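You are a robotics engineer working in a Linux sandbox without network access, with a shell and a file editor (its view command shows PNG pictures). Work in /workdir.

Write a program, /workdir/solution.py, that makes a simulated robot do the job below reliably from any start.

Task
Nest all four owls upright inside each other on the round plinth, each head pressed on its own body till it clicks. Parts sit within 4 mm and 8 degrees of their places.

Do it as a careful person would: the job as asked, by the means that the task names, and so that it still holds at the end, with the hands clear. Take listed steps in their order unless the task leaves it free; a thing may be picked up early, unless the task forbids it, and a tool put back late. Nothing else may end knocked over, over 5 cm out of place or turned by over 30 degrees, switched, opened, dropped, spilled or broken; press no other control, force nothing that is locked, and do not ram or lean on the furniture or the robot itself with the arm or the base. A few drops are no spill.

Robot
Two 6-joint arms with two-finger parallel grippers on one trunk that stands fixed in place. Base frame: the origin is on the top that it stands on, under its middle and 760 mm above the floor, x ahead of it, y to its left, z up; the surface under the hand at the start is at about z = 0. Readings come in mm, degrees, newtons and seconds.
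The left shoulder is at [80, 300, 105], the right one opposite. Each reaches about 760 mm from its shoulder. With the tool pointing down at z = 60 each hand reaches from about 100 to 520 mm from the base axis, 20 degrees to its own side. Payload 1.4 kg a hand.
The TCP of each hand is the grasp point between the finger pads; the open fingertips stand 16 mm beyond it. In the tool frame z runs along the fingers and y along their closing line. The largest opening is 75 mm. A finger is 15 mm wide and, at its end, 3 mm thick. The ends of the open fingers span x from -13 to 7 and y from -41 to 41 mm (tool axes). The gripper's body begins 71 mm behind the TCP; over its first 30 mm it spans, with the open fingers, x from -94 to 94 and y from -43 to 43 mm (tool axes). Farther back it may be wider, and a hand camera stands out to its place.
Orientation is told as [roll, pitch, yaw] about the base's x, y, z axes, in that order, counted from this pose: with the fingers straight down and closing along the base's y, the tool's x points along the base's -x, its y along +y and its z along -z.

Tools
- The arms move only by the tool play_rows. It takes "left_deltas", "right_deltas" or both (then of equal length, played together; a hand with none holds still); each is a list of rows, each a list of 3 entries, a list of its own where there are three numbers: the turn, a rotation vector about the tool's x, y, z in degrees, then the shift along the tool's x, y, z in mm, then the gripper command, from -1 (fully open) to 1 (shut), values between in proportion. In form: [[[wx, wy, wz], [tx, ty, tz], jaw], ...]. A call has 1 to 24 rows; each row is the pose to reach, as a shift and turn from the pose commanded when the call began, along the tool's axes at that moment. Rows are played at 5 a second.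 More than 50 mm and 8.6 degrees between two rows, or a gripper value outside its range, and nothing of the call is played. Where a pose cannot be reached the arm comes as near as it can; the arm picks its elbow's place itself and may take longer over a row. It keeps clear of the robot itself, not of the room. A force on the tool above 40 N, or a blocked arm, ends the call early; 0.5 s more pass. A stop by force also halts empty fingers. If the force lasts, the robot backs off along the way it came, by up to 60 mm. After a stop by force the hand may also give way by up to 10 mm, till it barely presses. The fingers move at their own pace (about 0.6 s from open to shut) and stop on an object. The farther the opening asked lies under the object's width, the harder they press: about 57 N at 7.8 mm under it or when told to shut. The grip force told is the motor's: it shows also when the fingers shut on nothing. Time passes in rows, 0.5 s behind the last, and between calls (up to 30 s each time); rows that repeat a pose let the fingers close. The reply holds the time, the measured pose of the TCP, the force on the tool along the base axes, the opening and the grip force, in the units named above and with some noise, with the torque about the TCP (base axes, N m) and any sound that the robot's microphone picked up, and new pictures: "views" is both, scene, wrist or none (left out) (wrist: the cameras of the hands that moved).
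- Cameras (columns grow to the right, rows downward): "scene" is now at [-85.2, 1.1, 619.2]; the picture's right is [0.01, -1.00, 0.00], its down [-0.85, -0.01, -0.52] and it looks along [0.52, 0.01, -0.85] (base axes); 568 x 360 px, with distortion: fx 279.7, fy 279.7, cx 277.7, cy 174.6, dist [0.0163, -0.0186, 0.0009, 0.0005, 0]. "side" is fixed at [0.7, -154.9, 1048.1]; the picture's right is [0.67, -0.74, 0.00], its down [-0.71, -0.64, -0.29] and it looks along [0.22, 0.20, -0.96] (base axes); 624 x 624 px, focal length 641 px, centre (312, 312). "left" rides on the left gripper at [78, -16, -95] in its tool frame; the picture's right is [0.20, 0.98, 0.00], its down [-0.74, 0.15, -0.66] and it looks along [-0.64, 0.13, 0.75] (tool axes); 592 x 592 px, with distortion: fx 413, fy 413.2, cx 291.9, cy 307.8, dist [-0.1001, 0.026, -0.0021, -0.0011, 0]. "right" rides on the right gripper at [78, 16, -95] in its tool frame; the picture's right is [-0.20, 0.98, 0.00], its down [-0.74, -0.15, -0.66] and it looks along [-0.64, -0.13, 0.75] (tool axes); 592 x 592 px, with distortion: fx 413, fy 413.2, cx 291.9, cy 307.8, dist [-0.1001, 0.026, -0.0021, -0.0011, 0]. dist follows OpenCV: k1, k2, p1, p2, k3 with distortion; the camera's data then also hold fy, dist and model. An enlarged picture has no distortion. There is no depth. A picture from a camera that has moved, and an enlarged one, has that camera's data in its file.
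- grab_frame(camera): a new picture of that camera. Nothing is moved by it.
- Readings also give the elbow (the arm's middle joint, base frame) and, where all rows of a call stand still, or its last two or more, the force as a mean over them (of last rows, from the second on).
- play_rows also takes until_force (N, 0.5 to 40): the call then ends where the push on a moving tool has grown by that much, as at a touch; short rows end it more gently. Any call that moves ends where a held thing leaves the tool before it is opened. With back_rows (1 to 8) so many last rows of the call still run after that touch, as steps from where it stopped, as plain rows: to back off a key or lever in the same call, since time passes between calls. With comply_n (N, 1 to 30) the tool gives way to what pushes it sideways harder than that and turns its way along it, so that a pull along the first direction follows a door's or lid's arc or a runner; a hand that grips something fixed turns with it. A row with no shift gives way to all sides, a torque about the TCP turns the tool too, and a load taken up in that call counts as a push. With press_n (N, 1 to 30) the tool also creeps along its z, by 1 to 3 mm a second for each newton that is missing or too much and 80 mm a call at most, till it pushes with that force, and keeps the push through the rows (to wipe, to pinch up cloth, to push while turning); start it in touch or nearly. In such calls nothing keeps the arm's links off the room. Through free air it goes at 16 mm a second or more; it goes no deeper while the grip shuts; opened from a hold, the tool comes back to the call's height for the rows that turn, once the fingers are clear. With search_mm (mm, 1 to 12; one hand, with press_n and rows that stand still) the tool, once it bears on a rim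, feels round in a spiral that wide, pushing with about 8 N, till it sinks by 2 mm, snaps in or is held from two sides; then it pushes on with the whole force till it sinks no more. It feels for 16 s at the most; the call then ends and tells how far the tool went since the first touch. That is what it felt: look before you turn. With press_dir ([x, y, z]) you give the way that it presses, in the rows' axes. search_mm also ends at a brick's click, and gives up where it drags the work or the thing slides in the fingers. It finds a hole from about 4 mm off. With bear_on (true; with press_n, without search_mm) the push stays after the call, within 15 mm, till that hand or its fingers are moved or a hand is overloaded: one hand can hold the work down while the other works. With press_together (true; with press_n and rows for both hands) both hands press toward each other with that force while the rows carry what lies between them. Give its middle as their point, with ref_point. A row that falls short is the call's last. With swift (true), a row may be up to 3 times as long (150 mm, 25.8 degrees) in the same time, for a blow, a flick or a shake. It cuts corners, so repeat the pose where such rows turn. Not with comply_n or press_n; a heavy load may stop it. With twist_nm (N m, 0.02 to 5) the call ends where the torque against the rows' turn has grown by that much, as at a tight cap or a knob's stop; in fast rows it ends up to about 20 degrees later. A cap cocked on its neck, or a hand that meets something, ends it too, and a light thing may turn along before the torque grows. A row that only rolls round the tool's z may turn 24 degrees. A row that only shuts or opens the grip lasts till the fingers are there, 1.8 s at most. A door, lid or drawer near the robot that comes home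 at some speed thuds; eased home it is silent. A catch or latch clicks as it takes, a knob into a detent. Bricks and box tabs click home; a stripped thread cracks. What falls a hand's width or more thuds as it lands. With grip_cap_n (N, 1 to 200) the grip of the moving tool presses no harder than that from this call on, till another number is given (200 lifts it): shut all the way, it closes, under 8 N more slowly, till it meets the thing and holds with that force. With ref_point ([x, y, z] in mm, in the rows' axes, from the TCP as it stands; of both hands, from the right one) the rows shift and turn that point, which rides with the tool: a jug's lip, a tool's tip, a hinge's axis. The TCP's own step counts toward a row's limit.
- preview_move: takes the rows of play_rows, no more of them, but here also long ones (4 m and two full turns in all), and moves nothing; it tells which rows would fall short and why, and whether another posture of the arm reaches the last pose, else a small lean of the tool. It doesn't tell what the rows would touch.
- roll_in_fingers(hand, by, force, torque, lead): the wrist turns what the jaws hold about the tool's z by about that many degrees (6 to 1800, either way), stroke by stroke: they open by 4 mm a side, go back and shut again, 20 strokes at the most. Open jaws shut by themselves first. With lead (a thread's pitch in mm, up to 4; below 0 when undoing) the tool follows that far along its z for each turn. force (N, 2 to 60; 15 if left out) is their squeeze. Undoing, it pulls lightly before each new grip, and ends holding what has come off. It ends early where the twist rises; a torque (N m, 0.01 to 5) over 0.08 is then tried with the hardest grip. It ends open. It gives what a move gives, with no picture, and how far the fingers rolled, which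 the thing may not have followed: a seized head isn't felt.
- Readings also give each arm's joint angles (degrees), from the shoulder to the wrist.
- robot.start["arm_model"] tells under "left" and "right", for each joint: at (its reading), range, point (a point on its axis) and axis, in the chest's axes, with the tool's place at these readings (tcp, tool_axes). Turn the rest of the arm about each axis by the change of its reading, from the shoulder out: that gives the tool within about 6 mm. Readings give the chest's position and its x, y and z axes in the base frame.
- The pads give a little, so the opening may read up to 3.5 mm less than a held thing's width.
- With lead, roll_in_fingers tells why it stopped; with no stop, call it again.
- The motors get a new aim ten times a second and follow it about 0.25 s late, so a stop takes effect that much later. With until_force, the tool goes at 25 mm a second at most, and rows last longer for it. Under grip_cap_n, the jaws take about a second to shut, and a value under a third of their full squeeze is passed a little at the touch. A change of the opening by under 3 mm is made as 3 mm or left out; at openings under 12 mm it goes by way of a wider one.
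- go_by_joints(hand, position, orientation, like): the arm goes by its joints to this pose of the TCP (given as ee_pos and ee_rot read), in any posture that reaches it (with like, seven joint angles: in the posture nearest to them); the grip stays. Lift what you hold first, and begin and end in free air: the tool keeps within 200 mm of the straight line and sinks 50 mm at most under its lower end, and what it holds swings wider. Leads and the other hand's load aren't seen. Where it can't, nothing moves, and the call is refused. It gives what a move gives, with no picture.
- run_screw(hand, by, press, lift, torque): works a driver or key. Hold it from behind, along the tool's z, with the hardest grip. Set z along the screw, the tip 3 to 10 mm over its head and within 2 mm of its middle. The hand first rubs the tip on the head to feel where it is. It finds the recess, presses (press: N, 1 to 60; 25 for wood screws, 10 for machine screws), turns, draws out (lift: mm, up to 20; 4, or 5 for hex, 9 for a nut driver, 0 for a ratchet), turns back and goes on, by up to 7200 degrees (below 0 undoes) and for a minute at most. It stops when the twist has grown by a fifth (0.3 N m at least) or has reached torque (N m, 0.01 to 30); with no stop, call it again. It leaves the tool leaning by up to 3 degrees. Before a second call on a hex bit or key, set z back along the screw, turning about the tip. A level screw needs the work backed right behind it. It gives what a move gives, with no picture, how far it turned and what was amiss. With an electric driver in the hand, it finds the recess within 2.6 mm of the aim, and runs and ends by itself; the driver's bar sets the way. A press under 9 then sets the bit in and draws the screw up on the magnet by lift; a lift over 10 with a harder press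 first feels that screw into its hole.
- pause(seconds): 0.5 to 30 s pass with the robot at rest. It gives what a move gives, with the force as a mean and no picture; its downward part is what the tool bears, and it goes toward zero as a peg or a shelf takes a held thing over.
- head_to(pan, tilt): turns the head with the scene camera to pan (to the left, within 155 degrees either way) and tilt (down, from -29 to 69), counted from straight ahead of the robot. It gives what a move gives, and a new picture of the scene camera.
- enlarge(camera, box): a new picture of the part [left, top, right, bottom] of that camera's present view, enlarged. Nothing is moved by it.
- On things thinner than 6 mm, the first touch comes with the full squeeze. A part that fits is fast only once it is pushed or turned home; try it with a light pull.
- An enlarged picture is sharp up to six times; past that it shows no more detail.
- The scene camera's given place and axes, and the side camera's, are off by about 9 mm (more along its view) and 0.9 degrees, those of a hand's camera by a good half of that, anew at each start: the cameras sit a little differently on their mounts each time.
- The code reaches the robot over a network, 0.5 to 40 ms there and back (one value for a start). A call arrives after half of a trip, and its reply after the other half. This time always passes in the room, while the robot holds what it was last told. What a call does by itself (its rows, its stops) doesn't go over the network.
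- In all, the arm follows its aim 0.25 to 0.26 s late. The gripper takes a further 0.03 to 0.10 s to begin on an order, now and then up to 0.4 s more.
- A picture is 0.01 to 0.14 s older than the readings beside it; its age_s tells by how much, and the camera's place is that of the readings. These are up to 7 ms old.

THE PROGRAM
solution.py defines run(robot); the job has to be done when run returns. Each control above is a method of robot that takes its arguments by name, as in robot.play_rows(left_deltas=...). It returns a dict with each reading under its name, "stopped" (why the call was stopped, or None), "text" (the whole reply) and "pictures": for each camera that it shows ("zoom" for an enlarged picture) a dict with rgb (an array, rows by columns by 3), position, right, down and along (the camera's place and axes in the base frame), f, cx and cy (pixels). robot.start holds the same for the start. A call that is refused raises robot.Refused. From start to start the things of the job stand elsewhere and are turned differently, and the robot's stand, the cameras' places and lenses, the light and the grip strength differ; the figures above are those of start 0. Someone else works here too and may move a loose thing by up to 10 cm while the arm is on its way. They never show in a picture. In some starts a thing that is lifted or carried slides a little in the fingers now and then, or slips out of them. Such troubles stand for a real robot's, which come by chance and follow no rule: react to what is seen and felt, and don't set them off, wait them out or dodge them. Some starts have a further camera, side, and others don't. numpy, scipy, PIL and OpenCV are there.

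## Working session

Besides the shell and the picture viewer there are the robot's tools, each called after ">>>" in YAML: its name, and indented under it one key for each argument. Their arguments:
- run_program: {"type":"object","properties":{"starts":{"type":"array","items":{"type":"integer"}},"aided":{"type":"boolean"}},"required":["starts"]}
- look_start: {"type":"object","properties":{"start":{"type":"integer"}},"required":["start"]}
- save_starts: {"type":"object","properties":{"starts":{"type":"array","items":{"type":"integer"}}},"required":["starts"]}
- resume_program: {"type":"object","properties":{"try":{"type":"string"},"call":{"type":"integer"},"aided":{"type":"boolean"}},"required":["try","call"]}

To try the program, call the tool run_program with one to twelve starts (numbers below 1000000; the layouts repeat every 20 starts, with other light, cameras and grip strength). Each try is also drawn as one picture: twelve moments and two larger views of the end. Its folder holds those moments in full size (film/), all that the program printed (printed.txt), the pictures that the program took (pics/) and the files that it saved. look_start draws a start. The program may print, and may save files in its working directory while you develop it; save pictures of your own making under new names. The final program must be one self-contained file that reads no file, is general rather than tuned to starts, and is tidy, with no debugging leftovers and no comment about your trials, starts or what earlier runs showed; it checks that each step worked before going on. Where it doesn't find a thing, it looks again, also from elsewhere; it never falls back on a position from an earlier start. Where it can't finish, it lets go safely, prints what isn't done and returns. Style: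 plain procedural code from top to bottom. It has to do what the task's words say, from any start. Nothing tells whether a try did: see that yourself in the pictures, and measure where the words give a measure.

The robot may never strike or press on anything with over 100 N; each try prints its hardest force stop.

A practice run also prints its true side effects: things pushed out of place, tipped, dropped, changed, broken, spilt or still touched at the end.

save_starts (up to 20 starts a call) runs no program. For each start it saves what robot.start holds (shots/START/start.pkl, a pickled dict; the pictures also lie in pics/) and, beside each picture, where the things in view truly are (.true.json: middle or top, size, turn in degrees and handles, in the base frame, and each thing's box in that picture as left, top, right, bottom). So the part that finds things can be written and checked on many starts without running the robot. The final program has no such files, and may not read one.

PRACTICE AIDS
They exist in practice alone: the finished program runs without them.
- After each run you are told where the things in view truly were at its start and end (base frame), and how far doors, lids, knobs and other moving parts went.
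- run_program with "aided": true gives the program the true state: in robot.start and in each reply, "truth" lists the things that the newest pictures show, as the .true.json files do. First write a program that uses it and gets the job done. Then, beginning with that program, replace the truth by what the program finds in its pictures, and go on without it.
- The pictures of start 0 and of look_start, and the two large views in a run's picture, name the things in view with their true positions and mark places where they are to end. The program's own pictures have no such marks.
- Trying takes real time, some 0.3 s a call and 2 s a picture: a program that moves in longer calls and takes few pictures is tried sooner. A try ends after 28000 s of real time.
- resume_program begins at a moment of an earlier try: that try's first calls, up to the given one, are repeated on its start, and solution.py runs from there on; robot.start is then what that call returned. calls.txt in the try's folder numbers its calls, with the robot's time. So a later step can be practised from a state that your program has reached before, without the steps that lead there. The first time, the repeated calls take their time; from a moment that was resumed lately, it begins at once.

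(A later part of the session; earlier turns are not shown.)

```bash
cd /workdir/dev; cat p4_plan.py
```

```text
# ---------------------------------------------------------------- choosing grips

PINCH = np.array([1.0, 0.0, 12.0])          # where the fingers hold a part, in the tool's axes
FINGERTIP = np.array([5.0, 0.0, 16.0])      # where the shut fingers press
PALM = np.array([[x, y, -63] for x in np.linspace(-100, 15, 8) for y in np.linspace(-48, 48, 7)]
                + [[x, y, -63] for x in (-70, -44, -15, 15) for y in (-76, 76)]
                + [[x, y, z] for x in (-100, 60, 102) for y in (-44, -22, 0, 22, 44) for z in (-72, -100, -130)], float)
LEANS = (4, 12, 18, 26, 34, 44, 54)


def outward(hand, point):
    return unit((point - ARM_BASE * [1, -SIDE[hand], 1]) * [1, 1, 0])


def held_as(part, lean, level):
    """The part in the tool's axes, pinched at a level; held upright, the tool leans forward by lean."""
    axis = -np.array([np.sin(np.radians(lean)), 0, np.cos(np.radians(lean))])
    return posed(part, PINCH - axis * (level - part.height / 2), axis)


def lean_of(held):
    return np.degrees(np.arctan2(-held.axis[0], -held.axis[2]))


def tool_for(thing, held, closing):
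    """The pose of the tool that has the held part where the thing is, with the fingers closing along closing."""
    def frame(axis, hint):
        second = unit(square_to(hint, axis))
        return np.column_stack([axis, second, np.cross(axis, second)])
    axes = frame(thing.axis, closing) @ frame(held.axis, np.array([0, 1.0, 0])).T
    return thing.centre - axes @ held.centre, axes


def at_foot(part, foot, axis):
    return posed(part, foot + axis * part.height / 2, axis)


def finger_points(width):
    return np.array([[x, side * (width / 2 + out), z] for side in (-1, 1)
                     for z, back, thick in ((16, -5, 3), (2, -17, 5), (-12, -29, 7), (-30, -42, 12), (-50, -45, 20))
                     for x in np.linspace(back, 7, 3) for out in (0, thick)])


def open_width(part):
    return min(75, 2 * part.radius + 22)


def raised(hand, angles, height):
    """The angles with the shoulder alone turned back till the tool is higher by height."""
    angles = angles.copy()
    for _ in range(4):
        angles[1] += height / 4 / min(jacobian(hand, angles, PINCH)[2, 1], -2)
    return angles


def above(hand, tool, height):
    """Angles for the tool lifted along its fingers' faces, or as near to that as the arm can come."""
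    position, axes = tool
    way = unit(square_to(UP, axes[:, 1]))
    for straight in np.linspace(height, 0, 5):
        angles = joint_angles(hand, position + way * min(straight, 45) + UP * max(straight - 45, 0), axes)
        if leeway(angles) > 3 and own_room(angles) > 12 or straight == 0 and leeway(angles) > 0:
            return raised(hand, angles, height - straight)
    raise Trouble('a pose is out of reach')


def own_room(angles):
    """Roughly how far a hand and its camera stay from their own upper arm, the trunk and the parked other arm."""
    position, axes = tool_pose('right', angles)
    heading, bend = turn(UP * np.radians(angles[0])), np.radians(angles[1])
    shares = np.linspace(0, 1, 12)[:, None]
    upper_arm = ARM_BASE + ([20, 0, 0] + shares * UPPER_ARM * [np.sin(bend), 0, np.cos(bend)]) @ heading.T
    robot = np.vstack([upper_arm, ARM_BASE - shares * 100 * UP, shares * 300 * UP,
                       [70, 300, 20] + shares * 100 * UP, [250, 300, 260] + shares * [-150, 0, 80]])
    return min(np.linalg.norm(robot - position - axes @ middle, axis=1).min() - radius
               for middle, radius in (([75, 17, -118], 69), ([-30, 0, -70], 98)))


def distance_to(points, thing):
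    along = (points - thing.centre) @ thing.axis
    aside = np.linalg.norm(points - thing.centre - np.outer(along, thing.axis), axis=1) - thing.part.radius
    beyond = np.abs(along) - thing.part.height / 2
    return (np.hypot(np.maximum(aside, 0), np.maximum(beyond, 0)) + np.minimum(np.maximum(aside, beyond), 0)).min()


def strain(angles):
    """How near a posture is to the joints' limits and to the robot itself. Infinite if it can't be had."""
    if leeway(angles) < 3 or own_room(angles) < -8:
        return np.inf
    return (max(0, 18 - leeway(angles)) / 5) ** 2 + (max(0, 28 - own_room(angles)) / 10) ** 2


def effort(hand, tool, width, obstacles, floor):
    """How awkward a pose is: strained, twisted, or close to other things. Infinite if it can't be had."""
    angles = joint_angles(hand, *tool)
    cost = strain(angles)
    if cost == np.inf:
        return cost
    fingers, palm = (tool[0] + shape @ tool[1].T for shape in (finger_points(width), PALM))
    room = min([min(distance_to(fingers, thing), distance_to(palm, thing) - 4) for thing in obstacles], default=99)
    if min(fingers[:, 2].min(), palm[:, 2].min()) < floor + 1 or room < -2:
        return np.inf
    return cost + (angles[5] / 50) ** 2 + ((angles[4] - 90) / 25) ** 2 + (max(0, 14 - room) / 4) ** 2


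def best_way(cost_of, axis):
    """The least awkward way round an axis for the fingers to close along, as (effort, closing)."""
    return min(((cost_of(way), way) for way in spokes_of(axis)[::4]), key=lambda pair: pair[0])


def taking_effort(cell, hand, thing, held, closing):
    floor = min(surface_of(thing)[:, 2].min(), point_of(cell.plinth, 8)[2])
    obstacles = cell.obstacles + [cell.plinth] + nest_solids(cell)
    return effort(hand, tool_for(thing, held, closing), open_width(thing.part), obstacles, floor)


def taking_way(cell, hand, thing, held):
    return best_way(lambda way: taking_effort(cell, hand, thing, held, way), thing.axis)


def top_of(cell):
    """The height of what stands on the plinth."""
    return max(part.seat + part.height for part in [PLINTH] + cell.in_nest)


def release_level(held):
    """How high the foot is when the part is let go: on its seat, or as deep as the fingers can follow it."""
    part = held.part
    if part is LARGE_BODY:
        return part.seat + 0.5
    fingers = ((finger_points(2 * part.radius) - point_of(held, 0)) @ held.axis).min()
    return max(part.seat + (3 if part.kind == 'head' else 0), LARGE_BODY.seat + LARGE_BODY.height + 2 - fingers)


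def nesting_pose(cell, held, closing):
    return tool_for(at_foot(held.part, point_of(cell.plinth, release_level(held)), UP), held, closing)


def nesting_way(cell, hand, held):
    def cost_of(way):
        position, axes = nesting_pose(cell, held, way)
        cost = effort(hand, (position, axes), 2 * held.part.radius + 8, cell.obstacles, 0)
        if cost == np.inf:
            return cost
        backed = joint_angles(hand, position + 25 * unit(square_to(axes[:, 0], UP)), axes)
        return cost + min(strain(backed), 20) / 2
    return best_way(cost_of, UP)


def make_grip(cell, cost, hand, held, closing, stopover=None):
    """Grips like one that has failed count as more awkward."""
    cost += 5 * sum(other == hand and abs(lean - lean_of(held)) < 5 for other, lean in cell.tried)
    return SimpleNamespace(cost=cost, hand=hand, held=held, closing=closing, stopover=stopover)


def direct_grips(cell, thing):
    """Grips with which the thing can go straight into the nest."""
    found = []
    for hand in SIDE:
        for lean in (lean for lean in LEANS if lean <= thing.part.steepest):
            held = held_as(thing.part, lean, thing.part.grip)
            cost, closing = taking_way(cell, hand, thing, held)
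            if cost < np.inf:
                cost += nesting_way(cell, hand, held)[0] + ((lean - 18) / 16) ** 2 - SIDE[hand] * thing.centre[1] / 300
                found.append(make_grip(cell, cost, hand, held, closing))
    return sorted((grip for grip in found if grip.cost < np.inf), key=lambda grip: grip.cost)


def free_places(cell):
    """A few bare and even spots of the table near the plinth, well away from the other parts."""
    camera, things = cell.cameras['scene'], cell.obstacles + [cell.plinth]

    def merit(place):
        around = sample(camera.image, project(camera, place + np.array([8, 20, 32, 60])[:, None, None] * spokes_of(UP)))
        bare = np.mean(np.abs(around[..., 1:]).max(-1) < 0.09)
        room = min(np.linalg.norm((thing.centre - place)[:2]) - thing.part.radius for thing in things)
        return (100 * bare - 80 * np.ptp(around[:3, :, 0]) + min(room, 85)
                - 0.4 * max(0, np.linalg.norm(place - cell.plinth.centre) - 150))

    found = []
    spots = [np.array([x, y, 0.0]) + cell.plinth.centre * [1, 1, 0]
             for x in range(-120, 41, 20) for y in range(-240, 241, 20)]
    for place in sorted(spots, key=merit, reverse=True):
        if len(found) < 5 and all(np.linalg.norm(place - other) > 60 for other in found):
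            found.append(place)
    return [(place, (merit(found[0]) - merit(place)) / 8) for place in found]


def as_put_down(held, stopover):
    """The hold by which to plan putting down. A part that is stood up may come down tilted, and rights itself."""
    if stopover.axis[2] < 0.5:
        return held
    return held_as(held.part, np.clip(lean_of(held), -40, 40), (PINCH - point_of(held, 0)) @ held.axis)


def turning_grips(cell, thing):
    """Grips with which the thing can be put down again, upright or else lying, so that it can be taken better."""
    part, found, upright, lying = thing.part, [], [], []
    for place, drawback in free_places(cell):
        stopover = at_foot(part, place, UP)
        upright += [(8 + drawback + grip.cost, stopover) for grip in direct_grips(cell, stopover)[:1]]
        if len(lying) < 4:
            lying += [(30 + drawback, posed(part, place + UP * part.radius, [-0.6, side, 0])) for side in (-0.8, 0.8)]
    for hand in SIDE:
        for lean in (sign * lean for lean in LEANS + (70, 90, 110, 128, 140) for sign in (1, -1)):
            held = held_as(part, lean, part.grip if abs(lean) < 60 else part.height / 2)
            cost, closing = taking_way(cell, hand, thing, held)
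            if cost < np.inf:
                ways = [(later + taking_way(cell, hand, stopover, as_put_down(held, stopover))[0], stopover)
                        for later, stopover in (upright if abs(lean) < 60 else lying)]
                later, stopover = min(ways, key=lambda pair: pair[0], default=(np.inf, None))
                found.append(make_grip(cell, cost + later, hand, held, closing, stopover))
    return [grip for grip in found if grip.cost < np.inf]


def can_pass(cell, hand, path):
    """Whether the arm can pass through these angles without meeting the robot."""
    reply = cell.robot.preview_move(**{hand + '_deltas': rows_for(cell, hand, path)})
    trace('preview', reply['text'][:120]) if 'every row is in reach' not in reply['text'].lower() else None  #D
    return 'every row is in reach' in reply['text'].lower()


def can_come_down(cell, hand, tool):
    """Whether the arm can come down to a pose, and a little nearer to its own foot."""
    nearer = joint_angles(hand, tool[0] - 6 * outward(hand, tool[0]), tool[1])
    return (min(leeway(joint_angles(hand, *tool)), leeway(nearer)) > 2
            and can_pass(cell, hand, [above(hand, tool, height) for height in (85, 40, 0)] + [nearer]))


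def putting_pose(cell, grip):
    if grip.stopover is None:
        return nesting_pose(cell, grip.held, nesting_way(cell, grip.hand, grip.held)[1])
    held = as_put_down(grip.held, grip.stopover)
    return tool_for(grip.stopover, held, taking_way(cell, grip.hand, grip.stopover, held)[1])


def choose_grip(cell, thing):
    """The least awkward grip that the arm can take: a direct one if that is easy, else of any kind."""
    def first_possible(grips):
        return next((grip for grip in sorted(grips, key=lambda grip: grip.cost)
                     if can_come_down(cell, grip.hand, tool_for(thing, grip.held, grip.closing))
                     and can_come_down(cell, grip.hand, putting_pose(cell, grip))), None)

    direct = direct_grips(cell, thing)
    grip = (first_possible([grip for grip in direct if grip.cost < 12])
            or first_possible([grip for grip in direct if grip.cost >= 12] + turning_grips(cell, thing)))
    if grip is None:
        raise Trouble('no grip reaches the ' + thing.part.name)
    trace('grip', grip.hand, 'cost %.1f' % grip.cost, 'lean %.0f' % lean_of(grip.held), 'q', joint_angles(grip.hand, *tool_for(thing, grip.held, grip.closing)).round(), joint_angles(grip.hand, *putting_pose(cell, grip)).round(), 'stopover', grip.stopover and (grip.stopover.centre, grip.stopover.axis))  #D
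    return grip
```

```bash
cd /workdir/dev; cat p5_job.py; cat p9_debug.py
```

```text
# ---------------------------------------------------------------- taking and putting down

GRIP_FORCE, PRESS_FORCE = 30, 32


def travel(cell, hand, angles, pace=40):
    """Go by the joints, with no part of the hand sagging on the way below where it starts or ends."""
    def lowest(at):
        position, axes = tool_pose(hand, at)
        return position[2] + np.array([(PALM @ axes[2]).min(), FINGERTIP @ axes[2]])

    least = np.minimum(np.minimum(lowest(cell.aim[hand]), lowest(angles)), 130)
    stages = [cell.aim[hand]] + [raised(hand, at, max(0, *(least - lowest(at))))
                                 for at in joint_path(hand, cell.aim[hand], angles, pace - 3)]
    play(cell, hand, [at for first, last in zip(stages, stages[1:]) for at in joint_path(hand, first, last, pace)])
    if np.linalg.norm(pose(cell, hand)[0] - tool_pose(hand, angles)[0]) > 16:
        raise Trouble('something is in the way of the %s hand' % hand)


def park(cell, hand):
    """Lift the hand and take it back to where it hides nothing. This also renews what the arm was last told."""
    if hand in cell.parked:
        return
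    go_joints(cell, hand, raised(hand, cell.aim[hand], np.clip(170 - pose(cell, hand)[0][2], 0, 90)), pace=25)
    position, axes = np.array([250, 300 * SIDE[hand], 260]), turn([0, np.radians(-45), 0]) @ POINTING_DOWN
    angles = reach_for(hand, position, axes)
    travel(cell, hand, angles)
    cell.read = cell.robot.go_by_joints(hand=hand, position=position.tolist(), orientation=[0, -45, 0],
                                        like=np.insert(angles, 2, 0).tolist())
    cell.parked.add(hand)


def use(cell, hand):
    for other in SIDE:
        if other != hand:
            park(cell, other)
    cell.parked.discard(hand)


def find_again(cell, hand, thing):
    """The thing as the hand's camera sees it, wherever in its view it has got to."""
    view = look(cell, hand, [thing.centre], 0.6 * thing.part.height + 45)
    seen = search(view, thing, 35, 30)
    if seen.match < 0.7:
        seen = max(seen, recognise(view, thing.part, thing.centre, 35), key=lambda found: found.match)
    trace_seen(view, 'again', seen)  #D
    if seen.match < GOOD_MATCH:
        view = look(cell, hand)
        seen = max([seen] + [recognise(view, thing.part, point, 30) for point in patches(view, thing.part.colour)],
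                   key=lambda found: found.match)
        trace_seen(view, 'again wide', seen)  #D
    if seen.match < 0.5 or np.linalg.norm(seen.centre - thing.centre) > 140:
        raise Trouble('the %s is not where it was' % thing.part.name)
    return seen


def follow(cell, hand, thing):
    """The thing once more, from close by."""
    view = look(cell, hand, [thing.centre], 0.6 * thing.part.height + 18)
    seen = fit(view, thing)
    if seen.match < 0.7:
        seen = max(seen, locate(view, thing, 15, 30), key=lambda found: found.match)
    trace_seen(view, 'follow', seen)  #D
    if seen.match < FAIR_MATCH:
        raise Trouble('the %s is not where it was' % thing.part.name)
    return seen


def holds(cell, hand, part):
    return abs(opening(cell, hand) - 2 * part.radius + 1.5) < 5 and cell.read[hand + '_grasp_force'] > 8


def approach(cell, thing):
    """Bring the open hand over the thing. Returns the grip and the thing as that hand sees it."""
    grip = choose_grip(cell, thing)
    for _ in range(5):
        hand = grip.hand
        use(cell, hand)
        cell.width[hand] = open_width(thing.part)
        travel(cell, hand, above(hand, tool_for(thing, grip.held, grip.closing), 85))
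        seen = find_again(cell, hand, thing)
        shift, tilt = seen.centre - thing.centre, angle(seen.axis, thing.axis)
        if np.linalg.norm(shift) < 42:
            correct_head(cell, shift)
        thing = seen
        if (np.linalg.norm(shift) < 25 and tilt < 15
                and taking_effort(cell, hand, thing, grip.held, grip.closing) < max(grip.cost, 0) + 6
                and can_come_down(cell, hand, tool_for(thing, grip.held, grip.closing))):
            return grip, thing
        grip = choose_grip(cell, thing)
    raise Trouble('the %s keeps showing elsewhere' % thing.part.name)


def take(cell, thing):
    """Pick the thing up. Returns the grip, with the part as it truly sits in the fingers."""
    grip, thing = approach(cell, thing)
    hand, part = grip.hand, thing.part
    cell.tried.append((hand, lean_of(grip.held)))
    go_joints(cell, hand, above(hand, tool_for(thing, grip.held, grip.closing), 42), pace=20)
    seen = follow(cell, hand, thing)
    if np.linalg.norm(seen.centre - thing.centre) > 14:
        raise Trouble('the %s has moved' % part.name)
    tool = tool_for(seen, grip.held, grip.closing)
    for height in (30, 7):
        settle(cell, hand, *tool_pose(hand, above(hand, tool, height)), within=3)
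    thing = follow(cell, hand, seen)
    pinch = thing.centre + thing.axis * ((PINCH - grip.held.centre) @ grip.held.axis)
    if np.linalg.norm(pinch - tool[0] - tool[1] @ PINCH) > 12:
        raise Trouble('the %s has moved' % part.name)
    miss = steer(cell, hand, PINCH, pinch, 0.8)
    trace('pinch miss', miss)  #D
    held = relative(thing, *pose(cell, hand))
    cell.holding = SimpleNamespace(hand=hand, part=part, taken_at=joints(cell, hand))
    set_fingers(cell, hand, 0, grip_cap_n=GRIP_FORCE)
    if not holds(cell, hand, part):
        raise Trouble('the fingers did not close on the ' + part.name)
    tool = pose(cell, hand)
    play(cell, hand, [angles for low, high in ((0, 20), (20, 45), (45, 95))
                      for angles in joint_path(hand, above(hand, tool, low), above(hand, tool, high), 20)])
    grip.held = relative(follow(cell, hand, moved(held, *pose(cell, hand))), *pose(cell, hand))
    trace('held', grip.held.centre, grip.held.axis, 'open', opening(cell, hand))  #D
    if not holds(cell, hand, part) or abs(grip.held.centre[1]) > 9:
        raise Trouble('the %s did not come along' % part.name)
    return grip


def let_down(cell, hand, angles):
    """Put the held part on the table, which is thought to bear it at these angles, and let go."""
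    tool = tool_pose(hand, angles)
    for height, pace in ((95, 40), (45, 20), (18, 15)):
        travel(cell, hand, above(hand, tool, height), pace)
    for _ in range(8):
        go_joints(cell, hand, raised(hand, cell.aim[hand], -5))
        if pose(cell, hand)[0][2] - tool_pose(hand, cell.aim[hand])[0][2] > 10:
            break
    let_go(cell, hand)
    tool = pose(cell, hand)
    for height in (20, 50):
        go_joints(cell, hand, above(hand, tool, height), pace=15)


def let_go(cell, hand):
    go_joints(cell, hand, (joints(cell, hand) + np.clip(cell.aim[hand], joints(cell, hand) - STICKS, joints(cell, hand) + STICKS)) / 2)
    set_fingers(cell, hand, min(75, max(opening(cell, hand), 2 * cell.holding.part.radius) + 9))
    cell.holding = None


def stop_over(cell, grip):
    """Put the part down the way that makes its next grip possible."""
    let_down(cell, grip.hand, reach_for(grip.hand, *putting_pose(cell, grip)))
    cell.tried.pop()


# ---------------------------------------------------------------- nesting

def bodies_round(cell, part, base):
    """The nested bodies that take a part in, each where it was last seen to stand in its play."""
    bodies = [nested(body, base) for body in cell.in_nest if body.kind == 'body' and body.radius > part.radius]
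    return [posed(body.part, body.centre + cell.play.get(body.part.name, 0), body.axis) for body in bodies]


def find_base(cell, view, base, slack, newest=None):
    """The plinth, or the large body past the newest part that stands out of it."""
    newest = newest or (cell.in_nest or [PLINTH])[-1]

    def refit(guess):
        points = surface_of(nested(newest, guess))
        points = points[(points - point_of(guess, guess.part.height - 5)) @ guess.axis > 0]
        return fit(behind(view, points) if newest.kind in ('head', 'baby') else view, guess)

    if newest is LARGE_HEAD:
        owl = fit(view, nested(LARGE_OWL, base))
        owl = owl if owl.match > 0.75 else max(owl, search(view, nested(LARGE_OWL, base), slack + 8), key=merit)
        if owl.match > 0.65 and angle(owl.axis, UP) < 12:
            return nested(base.part, owl)
    seen = refit(base)
    if seen.match < (0.75 if slack > 10 else GOOD_MATCH):
        seen = max(seen, refit(search(view, base, slack + 8)), key=lambda found: found.match)
    if seen.match < (0.5 if slack > 10 else 0.35) or angle(seen.axis, UP) > 14:
        trace_seen(view, 'lost base', seen)  #D
        raise NestLost('the %s is not where it was' % base.part.name)
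    return seen


def sight_nest(cell, hand, held, base, slack):
    """One picture of the carried part and the nest: the part in the tool's axes, and the nest."""
    carried = moved(held, *pose(cell, hand))
    view = look(cell, hand, [carried.centre, base.centre], slack + (52 if base.part is PLINTH else 42))
    base = find_base(cell, behind(view, surface_of(carried)), base, slack)
    view.bodies = bodies_round(cell, held.part, base)
    seen = fit(view, carried)
    if seen.match < GOOD_MATCH:
        seen = max(seen, locate(view, carried, 10, 30), key=lambda found: found.match)
    if (point_of(carried, 0) - point_of(base, base.part.height)) @ base.axis < -3:
        kept = fit(view, carried, (1,), freedom=0)
        seen = kept if kept.match > seen.match - 0.2 else seen
    if seen.match < 0.35 or not holds(cell, hand, held.part):
        trace_seen(view, 'lost part', seen)  #D
        raise Trouble('the %s is no longer in the fingers' % held.part.name)
    trace_nest(view, seen, base)  #D
    return relative(seen, *pose(cell, hand)), base


def way_to(cell, hand, point, base, level, offset):
    """From a point of the tool to the nest's axis at a level. The nest stands upright, which corrects the readings."""
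    position, axes = pose(cell, hand)
    here = position + axes @ point
    return here, swing(base.axis, UP) @ (point_of(base, level - base.part.seat) + offset - here)


def host_offset(cell, part):
    """How far the body that takes the part stands off the large body's axis."""
    bodies = [body for body in cell.in_nest if body.kind == 'body']
    host = next((body for body in bodies if body.colour == part.colour), bodies[-1] if bodies else PLINTH)
    return cell.play.get(host.name, np.zeros(3))


def come_over_nest(cell, hand, held, closing):
    """Carry the part to where the nest shows past it. Returns the first sight of both."""
    base = nested(PLINTH if held.part is LARGE_BODY else LARGE_BODY, cell.plinth)
    position, axes = nesting_pose(cell, held, closing)
    safe = max(top_of(cell) + 28, 88)
    go_joints(cell, hand, raised(hand, cell.aim[hand], max(0, safe - point_of(moved(held, *pose(cell, hand)), 0)[2])))
    for back in (40 if base.part is PLINTH else 25, 65, 0):
        over = position + back * unit(square_to(axes[:, 0], UP)), axes
        if leeway(joint_angles(hand, *over)) < 1 or not can_pass(cell, hand, [above(hand, over, safe - release_level(held))]):
            continue
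        travel(cell, hand, above(hand, over, safe - release_level(held)), pace=30)
        try:
            held, base = sight_nest(cell, hand, held, base, 30)
        except NestLost:
            continue
        correct_head(cell, nested(PLINTH, base).centre - cell.plinth.centre)
        return held, base
    raise NestLost('the plinth is not where it was')


def put_in(cell, grip):
    """Lower the held part into its place under the eye of the hand's camera, and let go."""
    hand, part = grip.hand, grip.held.part
    cost, closing = nesting_way(cell, hand, grip.held)
    if cost == np.inf:
        raise Trouble('the %s sits badly in the fingers' % part.name)
    offset, top = host_offset(cell, part), top_of(cell)
    held, base = come_over_nest(cell, hand, grip.held, closing)
    for _ in range(3):
        for height in (26, 14, 14, 14):
            here, way = way_to(cell, hand, point_of(held, 0), base, release_level(held), offset)
            goal = reach_for(hand, *tool_for(at_foot(part, here + way, base.axis), held, closing))
            go_joints(cell, hand, raised(hand, goal, top + height - release_level(held)), pace=15)
            before = held, base
            held, base = sight_nest(cell, hand, held, base, 9)
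            if max(angle(before[0].axis, held.axis), angle(before[1].axis, base.axis)) < 2:
                break
        held, base, done = lower_in(cell, hand, held, base, offset)
        if done:
            let_go(cell, hand)
            go_joints(cell, hand, raised(hand, joints(cell, hand), 45), pace=12)
            return
        go_joints(cell, hand, raised(hand, joints(cell, hand), 35), pace=10)
        held, base = sight_nest(cell, hand, held, base, 9)
    raise Trouble('the %s does not go in' % part.name)


def lower_in(cell, hand, held, base, offset):
    """Go down in stages, centring the foot before each. Returns the last sight and whether the part is down."""
    part, last = held.part, release_level(held)
    rim = base.part.seat + base.part.height
    levels = [level for level in (top_of(cell) - 4, rim + 9) if level > rim + 8 and part.kind == 'head'] + [rim + 3]
    levels += [last + 8] * int(last + 8 < rim - 4)
    for level in levels + [last]:
        for _ in range(1 if level == last else 4):
            here, way = way_to(cell, hand, point_of(held, 0), base, level, offset)
            miss = steer(cell, hand, point_of(held, 0), here + way, 0.5, 4 if level == last else 10)
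            trace('steer to', level, 'by', way, 'miss', miss)  #D
            held, base = sight_nest(cell, hand, held, base, 4)
            way = way_to(cell, hand, point_of(held, 0), base, level, offset)[1]
            if np.linalg.norm(way[:2]) < (0.8 if part.kind == 'head' or part is LARGE_BODY else 1.5):
                break
        tilt = angle(moved(held, *pose(cell, hand)).axis, base.axis)
        if np.linalg.norm(way[:2]) > 3.5 or way[2] < -5 or tilt > 7 + 0.25 * (level - last):
            return held, base, False
    return held, base, True


def facing_pose(hand, point, spot):
    """The most upright pose, as joint angles, that has a spot given in the tool's axes at a point."""
    poses = []
    for lean in range(11, 45, 3):
        for roll in (0, -40, 40, -80, 80):
            closing = turn(UP * np.radians(roll)) @ np.cross(UP, outward(hand, point))
            axes = tool_for(posed(PLINTH, point, UP), held_as(PLINTH, lean, 0), closing)[1]
            angles = joint_angles(hand, point - axes @ spot, axes)
            if leeway(angles) > 6 and own_room(angles) > 20:
                poses.append((lean + abs(roll) / 4, angles))
    if not poses:
        raise Trouble('the nest is out of reach')
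    return min(poses, key=lambda pair: pair[0])[1]


def inspect(cell, hand, part):
    """Look into the nest. Returns the large body, and the part if it shows there, with whether it is in its place."""
    use(cell, hand)
    base = cell.plinth
    level = max(top_of(cell), part.seat + part.height)
    distance = level + 15
    travel(cell, hand, facing_pose(hand, point_of(base, 50), np.array([45 - 0.35 * distance, 0, distance])), pace=25)
    view = look(cell, hand, [point_of(base, 5), point_of(base, level)], 62)
    if part is LARGE_BODY:
        seen = search(view, nested(part, base), 25, 30)
        base = find_base(cell, behind(view, surface_of(seen)), nested(PLINTH, base), 25)
    else:
        base = find_base(cell, view, nested(LARGE_BODY, base), 25, part)
        view = behind(view, surface_of(base)) if part is LARGE_HEAD else view
        view.bodies = bodies_round(cell, part, base)
        seen = fit(view, nested(part, base), (4, 3, 3, 2, 2, 1.2, 1), 2 if part.kind == 'body' else 3)
        if part.kind == 'head':
            seen = max(seen, fit(view, seen), key=lambda found: found.match - 0.1 * (angle(found.axis, base.axis) > 0.1))
    correct_head(cell, nested(PLINTH, base).centre - cell.plinth.centre)
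    seated = in_place(seen, base)
    trace_nest(view, seen, base, 'inspect seated %d' % seated)  #D
    if not seated and part is not LARGE_BODY:
        seen = max(seen, locate(view, nested(part, base), 35, 90), key=lambda found: found.match)
        seated = in_place(seen, base)
        trace_nest(view, seen, base, 'loose seated %d' % seated)  #D
    if seated and part.kind != 'head':
        view = behind(view, surface_of(seen)[surface_of(seen)[:, 2] > seen.centre[2] + 5]) if part.kind == 'baby' else view
        view.bodies = [base]
        for body in (body for body in ORDER[1:3] if body in cell.in_nest + [part]):
            ring = fit(view, nested(body, base), (3, 3, 2, 2, 1.2, 1), 2)
            if ring.match > 0.5:
                cell.play[body.name] = ring.centre - nested(body, base).centre
            trace('   play', body.name, ring.centre - nested(body, base).centre, ring.match)  #D
    return base, seen, seated


def in_place(seen, base):
    part, off = seen.part, seen.centre - nested(seen.part, base).centre
    return (seen.match > 0.5 and np.linalg.norm(square_to(off, base.axis)) < (2.5 if part is LARGE_BODY else 5)
            and abs(off @ base.axis) < (8 if part.kind == 'head' else 4) and angle(seen.axis, base.axis) < 8)


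def press(cell, hand, head, base):
    """Press the head down with the shut fingertips, harder and harder, till it clicks."""
    part = head.part
    crown = point_of(head, part.height - 0.9 * part.radius) + base.axis * 0.9 * part.radius
    offset = crown - point_of(base, part.seat + part.height - base.part.seat)
    set_fingers(cell, hand, 0, grip_cap_n=GRIP_FORCE)
    for height in (22, 9):
        here, way = way_to(cell, hand, FINGERTIP, base, part.seat + part.height, offset)
        go_joints(cell, hand, raised(hand, facing_pose(hand, here + way, FINGERTIP), height), pace=15)
        view = look(cell, hand, [base.centre, here + way], 42)
        base = find_base(cell, view, base, 4, part)
        trace_seen(view, 'base', base)  #D
    here, way = way_to(cell, hand, FINGERTIP, base, part.seat + part.height + 2.5, offset)
    miss = steer(cell, hand, FINGERTIP, here + way, 0.8)
    trace('tip miss', miss)  #D
    lower_by_shoulder(cell, hand, FINGERTIP, 2 - miss[2])
    start = joints(cell, hand)
    lead = np.degrees(np.degrees(-jacobian(hand, start, FINGERTIP)[2]) / STIFFNESS)
    for force in range(5, PRESS_FORCE + 1, 3):
        heard = cell.clicked
        go_joints(cell, hand, start + lead * force + STICKS * [0, 1, 1, 0, 0, 0], pace=10)
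        slip = pose(cell, hand)[0] - tool_pose(hand, start)[0]
        trace('press', force, cell.read[hand + '_wrist_force'], 'slip', slip, 'CLICK' * cell.clicked)  #D
        if heard or np.linalg.norm(slip[:2]) > 9:
            break
    trace_seen(look(cell, hand, [head.centre], 60), 'pressed', head, quiet=True)  #D
    go_joints(cell, hand, start, pace=10)
    go_joints(cell, hand, raised(hand, start, 35), pace=12)


# ---------------------------------------------------------------- the job

def find_loose(cell, part):
    """Look for the part on the table: with the head, with a side camera if there is one, then with the hands."""
    for hand in SIDE:
        park(cell, hand)
    for name, pan in [('scene', 0), ('scene', 25), ('scene', -25)] + [('side', 0)] * ('side' in cell.robot.start['pictures']):
        reply = cell.robot.head_to(pan=pan, tilt=58) if name == 'scene' else cell.robot.grab_frame(camera=name)
        cell.cameras[name] = make_view(reply['pictures'][name], table_colour(reply['pictures'][name]))
        cell.cameras[name].position += cell.head_error * (name == 'scene')
        thing = survey(cell, part, name)
        if thing:
            return thing
    for hand in SIDE:
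        use(cell, hand)
        for heading, roll in ((0, 90), (35, 90), (70, 90), (35, 0), (35, -90), (0, -90)):
            travel(cell, hand, np.array([heading, -15, 95, 86, 90, roll], float))
            thing = survey(cell, part, hand)
            if thing:
                return thing
    return None


def recover(cell):
    """Put back what is still held, and clear the hands."""
    for attempt in range(3):
        try:
            if cell.holding:
                hand, taken_at = cell.holding.hand, cell.holding.taken_at
                lifted = pose(cell, hand)[0][2] > tool_pose(hand, taken_at)[0][2] + 5
                if lifted and opening(cell, hand) > 15 and attempt == 0:
                    go_joints(cell, hand, raised(hand, cell.aim[hand], np.clip(150 - pose(cell, hand)[0][2], 0, 70)), 15)
                    let_down(cell, hand, taken_at)
                else:
                    let_go(cell, hand)
            for hand in SIDE:
                park(cell, hand)
            return
        except (Trouble, cell.robot.Refused) as trouble:
            print('while clearing the hands: %s' % trouble)


def make_sure(cell, part):
    """Inspect the part in the nest, and press it home if it is a head. Returns whether it is done, and where it shows."""
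    busy = [hand for hand in SIDE if hand not in cell.parked and SIDE[hand] * cell.plinth.centre[1] > -35]
    hand = busy[0] if busy else 'left' if cell.plinth.centre[1] > 0 else 'right'
    base, seen, seated = inspect(cell, hand, part)
    for _ in range(3):
        if part.kind == 'head' and seated and not cell.clicked:
            press(cell, hand, seen, base)
            base, seen, seated = inspect(cell, hand, part)
    if part.kind == 'head' and seated and not cell.clicked:
        raise Trouble('it has not clicked')
    return seated or part.kind == 'head' and cell.clicked, seen if seen.match > 0.5 else None


def nest_part(cell, part):
    thing, put, cell.clicked, cell.tried = None, False, False, []
    for _ in range(5):
        try:
            thing = thing or (None if put and not cell.nest_lost else find_loose(cell, part))
            if thing:
                grip, thing, put = take(cell, thing), None, False
                if grip.stopover:
                    stop_over(cell, grip)
                    continue
                put_in(cell, grip)
                put = True
            if cell.plinth is None:
                raise NestLost('the plinth is not to be seen')
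            done, thing = make_sure(cell, part)
            if done:
                return True
            put = False
            print('%s: it is not in its place' % part.name)
        except (Trouble, cell.robot.Refused) as trouble:
            print('%s: %s' % (part.name, trouble))
            trace('TROUBLE', trouble)  #D
            cell.nest_lost |= isinstance(trouble, NestLost)
            thing = None
            recover(cell)
    return False


def run(robot):
    cell = begin(robot)
    for part in ORDER:
        trace('=====', part.name, cell.read['clock'])  #D
        if not nest_part(cell, part):
            break
        cell.in_nest.append(part)
    recover(cell)
    left = [part.name for part in ORDER if part not in cell.in_nest]
    print('Not done: ' + ', '.join(left) if left else 'All four owls are nested, and each head has clicked.')


import pickle
np.set_printoptions(precision=2, suppress=True, linewidth=200)
DBG = SimpleNamespace(calls=[], seen=[], n=0, keys=None, truth={}, draw=True)
def fmt(x):
    if isinstance(x, np.ndarray): return '[' + ' '.join(('%.2f' if np.abs(x).max() <= 1.001 else '%.1f') % v for v in x.ravel()) + ']'
    if isinstance(x, float): return '%.2f' % x
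    if isinstance(x, tuple): return ' '.join(map(fmt, x))
    return str(x)
def trace(*a):
    with open('trace.txt', 'a') as f: f.write('%d ' % DBG.n + ' '.join(map(fmt, a)) + '\n')
def overlay(view, tag, things):
    DBG.seen.append((DBG.n, tag, {k: getattr(view, k) for k in ('position', 'axes', 'focal', 'middle', 'table')}, [(t.part.name, t.centre, t.axis, t.match) for t in things]))
    if not DBG.draw: return
    if getattr(DBG, 'at', None) != DBG.n: DBG.img = np.ascontiguousarray(np.clip(view.rgb, 0, 255).astype(np.uint8)); DBG.at = DBG.n
    img = DBG.img
    for t in things:
        if t.match < 0.3: continue
        p, n, k = edges_of(view, t); s = scale_at(view, t.centre)
        m, c = seek_edges(view, t.part.colour, p, n, k, 1, s)
        for q, ok, vis in zip(project(view, p), (np.abs(m) < max(0.3, 0.9 / s)) & (c > 0.5), unhidden(view, p)):
            if vis: cv2.circle(img, (int(q[0] * 4), int(q[1] * 4)), 4, (0, 255, 255) if ok else (255, 0, 255), -1, cv2.LINE_AA, 2)
    cv2.putText(img, '%d %s' % (DBG.n, tag[:22]), (4, 22), 0, 0.7, (255, 255, 255), 2)
    cv2.imwrite('v%03d.jpg' % DBG.n, img[..., ::-1])
def tilt_of(t): return '%.0f' % angle(t.axis, UP)
def trace_seen(view, tag, t, quiet=False):
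    overlay(view, tag, [t])
    if not quiet or t.match > 0.4: trace('  ', tag, t.part.name, t.centre, t.axis, 'm', t.match)
def trace_nest(view, t, base, tag='nest'):
    overlay(view, tag, [t, base]); off = point_of(t, 0) - point_of(base, -base.part.seat)
    trace('  ', tag, 'foot %.1f' % (off @ base.axis), 'off', square_to(off, base.axis)[:2], 'tilt %.1f' % angle(t.axis, base.axis), 'm', t.match, base.match, 'base', base.centre, base.axis[:2])
def trace_things(things):
    for t in things:
        true = DBG.truth.get(t.part.name)
        trace('  thing', t.part.name, t.centre.round(), 'tilt', tilt_of(t), 'm', t.match, *(['true', true['centre'], true['tilt']] if true else []))
class Logged:
    def __init__(s, robot): s.robot = robot; s.start = robot.start; s.Refused = robot.Refused; DBG.keys = set(robot.start); DBG.calls.append(('start', {}, s.strip(robot.start)))
    def strip(s, r): return {**{k: v for k, v in r.items() if k != 'pictures'}, 'pictures': {c: {k: v for k, v in p.items() if k != 'rgb'} for c, p in r.get('pictures', {}).items()}}
    def __getattr__(s, name):
        def call(**k):
            DBG.n += 1
            try: r = getattr(s.robot, name)(**k)
            except s.Refused as e: DBG.calls.append((name, k, str(e))); trace('REFUSED', name, e); raise
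            DBG.calls.append((name, k, s.strip(r)))
            for t in r.get('truth', []): DBG.truth[t['name'].replace('owl ', '').replace(' owl', '')] = t
            if 'clock' in r:
                odd = [l for l in r['text'].split('\n') if l.split(':')[0] not in DBG.keys and 'joints allow' not in l and 'mean force' not in l and 'stops so far' not in l and 'picture' not in l.lower() and l.strip()]
                if odd and name == 'play_rows': trace('TEXT', str(odd)[:300])
            return r
        return call
real_run = run
def run(robot):
    try: real_run(Logged(robot))
    finally: pickle.dump((DBG.calls, DBG.seen), open('log.pkl', 'wb'))
```

```bash
cd /workdir; ls; ls runs | tail -20; cat dev/lib.py; cat dev/mo.py; cat dev/mont.py; cat /tmp/w/ed.py; cat /tmp/w/grips.py; ls runs/017_start12 | head -20
```

```text
dev
pics
runs
shots
solution.py
start0
011_start0
012_start0
013_start0
014_start0
014_start1
014_start2
014_start5
015_start0
016_start1
016_start10
016_start12
016_start2
016_start3
016_start8
017_start10
017_start12
017_start16
017_start2
017_start8
017_start9
import pickle,numpy as np,glob,json,sys
exec(''.join(l for f in ('p1_see.py','p2_arm.py','p3_look.py','p4_plan.py','p5_job.py') for l in open('/workdir/dev/'+f) if not l.rstrip().endswith('#D')))
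np.set_printoptions(precision=2,suppress=True,linewidth=220)
PARTS={p.name:p for p in ORDER+[PLINTH,LARGE_OWL]}
def rundir(r): return sorted(glob.glob('/workdir/runs/%s*'%r))[0]
def load(r): return pickle.load(open(rundir(r)+'/log.pkl','rb'))
def view_of(r,n,calls=None,seen=None):
    if calls is None: calls,seen=load(r)
    cam,p=list(calls[n][2]['pictures'].items())[0]
    e=[s for s in seen if s[0]==n]
    files=sorted((f for f in glob.glob(rundir(r)+'/pics/*.png') if '/000_' not in f),key=lambda f:int(f.split('/')[-1].split('_')[0]))
    k=sum(1 for c in calls[1:n] if not isinstance(c[2],str) and c[2]['pictures'])
    p=dict(p,rgb=cv2.imread(files[k])[...,::-1])
    v=make_view(p,e[0][2]['table'] if e else table_colour(p))
    if e: v.position,v.axes=e[0][2]['position'],e[0][2]['axes']
    return v,[posed(PARTS[a],b,c,d) for s in e for a,b,c,d in s[3]]
def motions(r):
    calls,_=load(r);aim={};out=[]
    c=SimpleNamespace(read=calls[0][2])
    for h in SIDE: aim[h]=pose(c,h)
    for n,(name,k,rep) in enumerate(calls):
        if isinstance(rep,str) or 'left_ee_pos' not in rep: continue
        new=SimpleNamespace(read=rep)
        if name=='go_by_joints': aim[k['hand']]=np.array(k['position']),Rotation.from_euler('xyz',k['orientation'],degrees=True).as_matrix()@POINTING_DOWN
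        if name=='play_rows':
            h='left' if 'left_deltas' in k else 'right';x=k[h+'_deltas'][-1];p,R=aim[h];a0=joint_angles(h,p,R)
            aim[h]=p+R@np.array(x[1]),R@turn(np.radians(x[0]))
            out.append(SimpleNamespace(n=n,hand=h,rows=len(k[h+'_deltas']),a0=a0,a1=joint_angles(h,*aim[h]),q0=joints(c,h),q1=joints(new,h),rep=rep))
            if rep['stopped']: aim[h]=pose(new,h)
        c=new
    return out
def draw(view,things,tag=''):
    img=np.ascontiguousarray(np.clip(view.rgb,0,255).astype(np.uint8))
    for t in things:
        p,n,k=edges_of(view,t);s=scale_at(view,t.centre);m,c=seek_edges(view,t.part.colour,p,n,k,1,s)
        for q,ok,vis in zip(project(view,p),(np.abs(m)<max(0.3,0.9/s))&(c>0.5),unhidden(view,p)):
            if vis: cv2.circle(img,(int(q[0]*4),int(q[1]*4)),4,(0,255,255) if ok else (255,0,255),-1,cv2.LINE_AA,2)
    cv2.putText(img,tag,(4,22),0,0.7,(255,255,255),2)
    return img
from lib import *
f=lambda v:' '.join('%5.2f'%x for x in v)
for m in motions(sys.argv[1]):
    if int(sys.argv[2])<=m.n<=int(sys.argv[3]): print(m.n,m.hand[0],m.rows,'ask',f(m.a1-m.q0),'| got',f(m.q1-m.q0),'| lag',f(m.a1-m.q1))
import sys
from PIL import Image
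def mont(files,out,cols=3,scale=1.0):
    ims=[Image.open(f) if isinstance(f,str) else Image.fromarray(f) for f in files]
    ims=[i.resize((int(i.width*scale),int(i.height*scale)),Image.LANCZOS) for i in ims] if scale!=1 else ims
    w=max(i.width for i in ims); rows=[ims[k:k+cols] for k in range(0,len(ims),cols)]
    W=Image.new('RGB',(w*min(cols,len(ims)),sum(max(i.height for i in r) for r in rows)));y=0
    for r in rows:
        for k,i in enumerate(r): W.paste(i,(k*w,y))
        y+=max(i.height for i in r)
    W.save(out)
if __name__=='__main__':
    mont(sys.argv[4:],sys.argv[1],int(sys.argv[2]),float(sys.argv[3]))
def sub(f,a,b):
    f='/workdir/dev/'+f; s=open(f).read(); assert s.count(a)==1,(f,a,s.count(a)); open(f,'w').write(s.replace(a,b))
def cut(f,a,b,new):
    f='/workdir/dev/'+f; s=open(f).read(); i=s.index(a); j=s.index(b,i) if b else len(s); open(f,'w').write(s[:i]+new+s[j:])
import sys; sys.path.insert(0,'/workdir/dev')
from lib import *
import time
cell=SimpleNamespace(obstacles=[],in_nest=[],cameras={},tried=[])
st=pickle.load(open('/workdir/shots/2/start.pkl','rb'));cell.cameras['scene']=make_view(st['pictures']['scene'],table_colour(st['pictures']['scene']))
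def show(thing,pl):
    cell.plinth=posed(PLINTH,[*pl,9],UP); t0=time.time(); cell.in_nest=ORDER[:ORDER.index(thing.part)]
    d=direct_grips(cell,thing); t=sorted(turning_grips(cell,thing),key=lambda g:g.cost) if not d or d[0].cost>12 else []
    print(thing.part.name,thing.centre.round(),thing.axis.round(1),'%.1fs'%(time.time()-t0),end=' ')
    for g in d[:1]+t[:1]: print('|',g.hand[0],'%.1f'%g.cost,'lean %.0f'%lean_of(g.held),joint_angles(g.hand,*tool_for(thing,g.held,g.closing)).round().astype(int),joint_angles(g.hand,*putting_pose(cell,g)).round().astype(int),g.stopover and (g.stopover.centre[:2].round(),'up' if g.stopover.axis[2]>.5 else 'lying'),end=' ')
    print()
show(posed(PARTS['large head'],[155,238,31],[-.08,.15,.98]),(250,-90))
show(posed(PARTS['large head'],[142,207,31],[-.08,.15,.98]),(250,-90))
show(posed(PARTS['medium body'],[155,-230,26],[-.77,0,.64]),(250,-90))
show(posed(PARTS['small body'],[311,-241,18],[-.06,.98,.2]),(250,-140))
for name,c,pl in (('baby',[410,-222,12.5],(300,-40)),('large head',[250,100,29],(250,-90))):
    for a in range(0,360,90): show(posed(PARTS[name],c,[np.cos(np.radians(a)),np.sin(np.radians(a)),0]),pl)
    show(posed(PARTS[name],c+UP*10,-UP),pl)
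calls.txt
film
film.png
log.pkl
pics
printed.txt
solution.py
trace.txt
v010.jpg
v011.jpg
v015.jpg
v018.jpg
v021.jpg
v026.jpg
v030.jpg
v032.jpg
v036.jpg
v041.jpg
v046.jpg
v054.jpg
```

```bash
cd /workdir; cat runs/017_start16/trace.txt | cut -c1-260 | head -60; cat runs/017_start16/printed.txt
```

```text
0 camera left [-7.8 6.0 9.8] 0.95
0 camera right [-12.6 -1.4 10.8] 0.92
0 ===== large body 0.00
10    spot far 1.01 paper 0 plinth [293.9 155.0 2.4] [0.01 0.00 1.00] m 0.95
10    spot far 1.01 paper 0 plinth [293.3 154.8 3.4] [0.01 0.00 1.00] m 0.94
11    spot far 1.01 paper 0 large body [202.3 435.0 20.9] [-0.01 -0.01 -1.00] m 0.71
11    lead -0.12
12    spot far 1.00 paper 0 large body [253.0 -145.5 30.0] [0.01 0.01 1.00] m 0.95
12    lead 0.43
12   thing large body [254.0 -146.0 28.0] tilt 1 m 0.95 true [257.0, -140.0, 32.0] 0
12   thing plinth [290.0 153.0 9.0] tilt 0 m 0.00 true [300.0, 160.0, 9.0] 0
14 grip right cost -0.5 lean 18 q [38.0 -10.0 130.0 42.0 88.0 -7.0] [63.0 50.0 48.0 64.0 91.0 3.0] stopover None
16    again large body [259.6 -135.0 33.1] [-0.03 -0.03 1.00] m 0.77
19    follow large body [258.5 -135.7 33.0] [-0.02 -0.02 1.00] m 0.89
23    follow large body [257.9 -136.2 31.5] [-0.02 -0.01 1.00] m 0.89
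24 pinch miss [-0.1 -0.4 1.3]
26 TEXT ['stopped in row 7 (right hand): the held thing left the tool; the commanded pose is now the measured one']
26 TROUBLE the right arm stopped: stopped in row 7 (right hand): the held thing left the tool; the commanded pose is now the measured one
50    spot far 1.00 paper 0 large body [207.5 445.2 21.8] [-0.00 0.00 -1.00] m 0.72
50    lead -0.11
51    spot far 1.02 paper 0 large body [211.0 -212.2 13.2] [-0.08 0.03 -1.00] m 0.75
51    lead -0.09
52   thing large body [205.0 -207.0 26.0] tilt 175 m 0.75 true [204.0, -213.0, 24.0] 180
52   thing plinth [295.0 164.0 9.0] tilt 0 m 0.00 true [300.0, 160.0, 9.0] 0
54 grip left cost 35.1 lean -128 q [80.0 31.0 95.0 11.0 114.0 26.0] [-26.0 35.0 100.0 74.0 51.0 6.0] stopover [335.2 304.2 29.0] [-0.60 -0.80 0.00]
56    again large body [207.2 -212.8 25.1] [-0.02 -0.04 -1.00] m 0.86
56 TROUBLE no grip reaches the large body
64    spot far 1.01 paper 0 large body [210.3 440.2 21.2] [-0.01 -0.00 -1.00] m 0.70
64    lead -0.14
65    spot far 1.02 paper 0 large body [212.0 -216.6 16.5] [-0.06 0.03 -1.00] m 0.71
65    lead -0.11
65   thing large body [207.0 -213.0 26.0] tilt 176 m 0.71 true [204.0, -213.0, 24.0] 180
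65   thing plinth [298.0 159.0 9.0] tilt 0 m 0.00 true [300.0, 160.0, 9.0] 0
67 grip left cost 35.1 lean -128 q [80.0 32.0 94.0 11.0 115.0 26.0] [-25.0 35.0 100.0 73.0 50.0 8.0] stopover [337.7 298.7 29.0] [-0.60 -0.80 0.00]
69    again large body [206.5 -212.9 26.0] [-0.02 -0.04 -1.00] m 0.91
69 TROUBLE no grip reaches the large body
77    spot far 1.01 paper 0 large body [209.4 440.6 21.0] [-0.01 -0.01 -1.00] m 0.68
77    lead -0.13
78    spot far 1.02 paper 0 large body [211.3 -216.5 16.0] [-0.06 0.03 -1.00] m 0.73
78    lead -0.07
78   thing large body [207.0 -213.0 26.0] tilt 176 m 0.73 true [204.0, -213.0, 24.0] 180
78   thing plinth [297.0 159.0 9.0] tilt 0 m 0.00 true [300.0, 160.0, 9.0] 0
80 grip left cost 35.2 lean -128 q [80.0 32.0 94.0 11.0 115.0 26.0] [-25.0 35.0 100.0 73.0 50.0 7.0] stopover [336.7 299.0 29.0] [-0.60 -0.80 0.00]
82    again large body [207.1 -212.7 25.9] [-0.02 -0.04 -1.00] m 0.89
82 TROUBLE no grip reaches the large body
90    spot far 1.00 paper 0 large body [209.9 440.6 21.2] [-0.00 -0.00 -1.00] m 0.72
90    lead -0.10
91    spot far 1.03 paper 0 large body [213.7 -217.8 11.7] [-0.13 0.06 -0.99] m 0.70
91    lead -0.13
91   thing large body [206.0 -212.0 28.0] tilt 172 m 0.70 true [204.0, -213.0, 24.0] 180
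91   thing plinth [297.0 159.0 9.0] tilt 0 m 0.00 true [300.0, 160.0, 9.0] 0
93 grip left cost 33.9 lean -128 q [72.0 29.0 98.0 6.0 84.0 3.0] [-25.0 35.0 100.0 73.0 50.0 7.0] stopover [337.3 299.0 29.0] [-0.60 -0.80 0.00]
95    again large body [203.7 -211.4 23.8] [-0.04 -0.00 -1.00] m 0.89
95 TROUBLE no grip reaches the large body
large body: the right arm stopped: stopped in row 7 (right hand): the held thing left the tool; the commanded pose is now the measured one
large body: no grip reaches the large body
large body: no grip reaches the large body
large body: no grip reaches the large body
large body: no grip reaches the large body
Not done: large body, medium body, small body, baby, small head, medium head, large head
```

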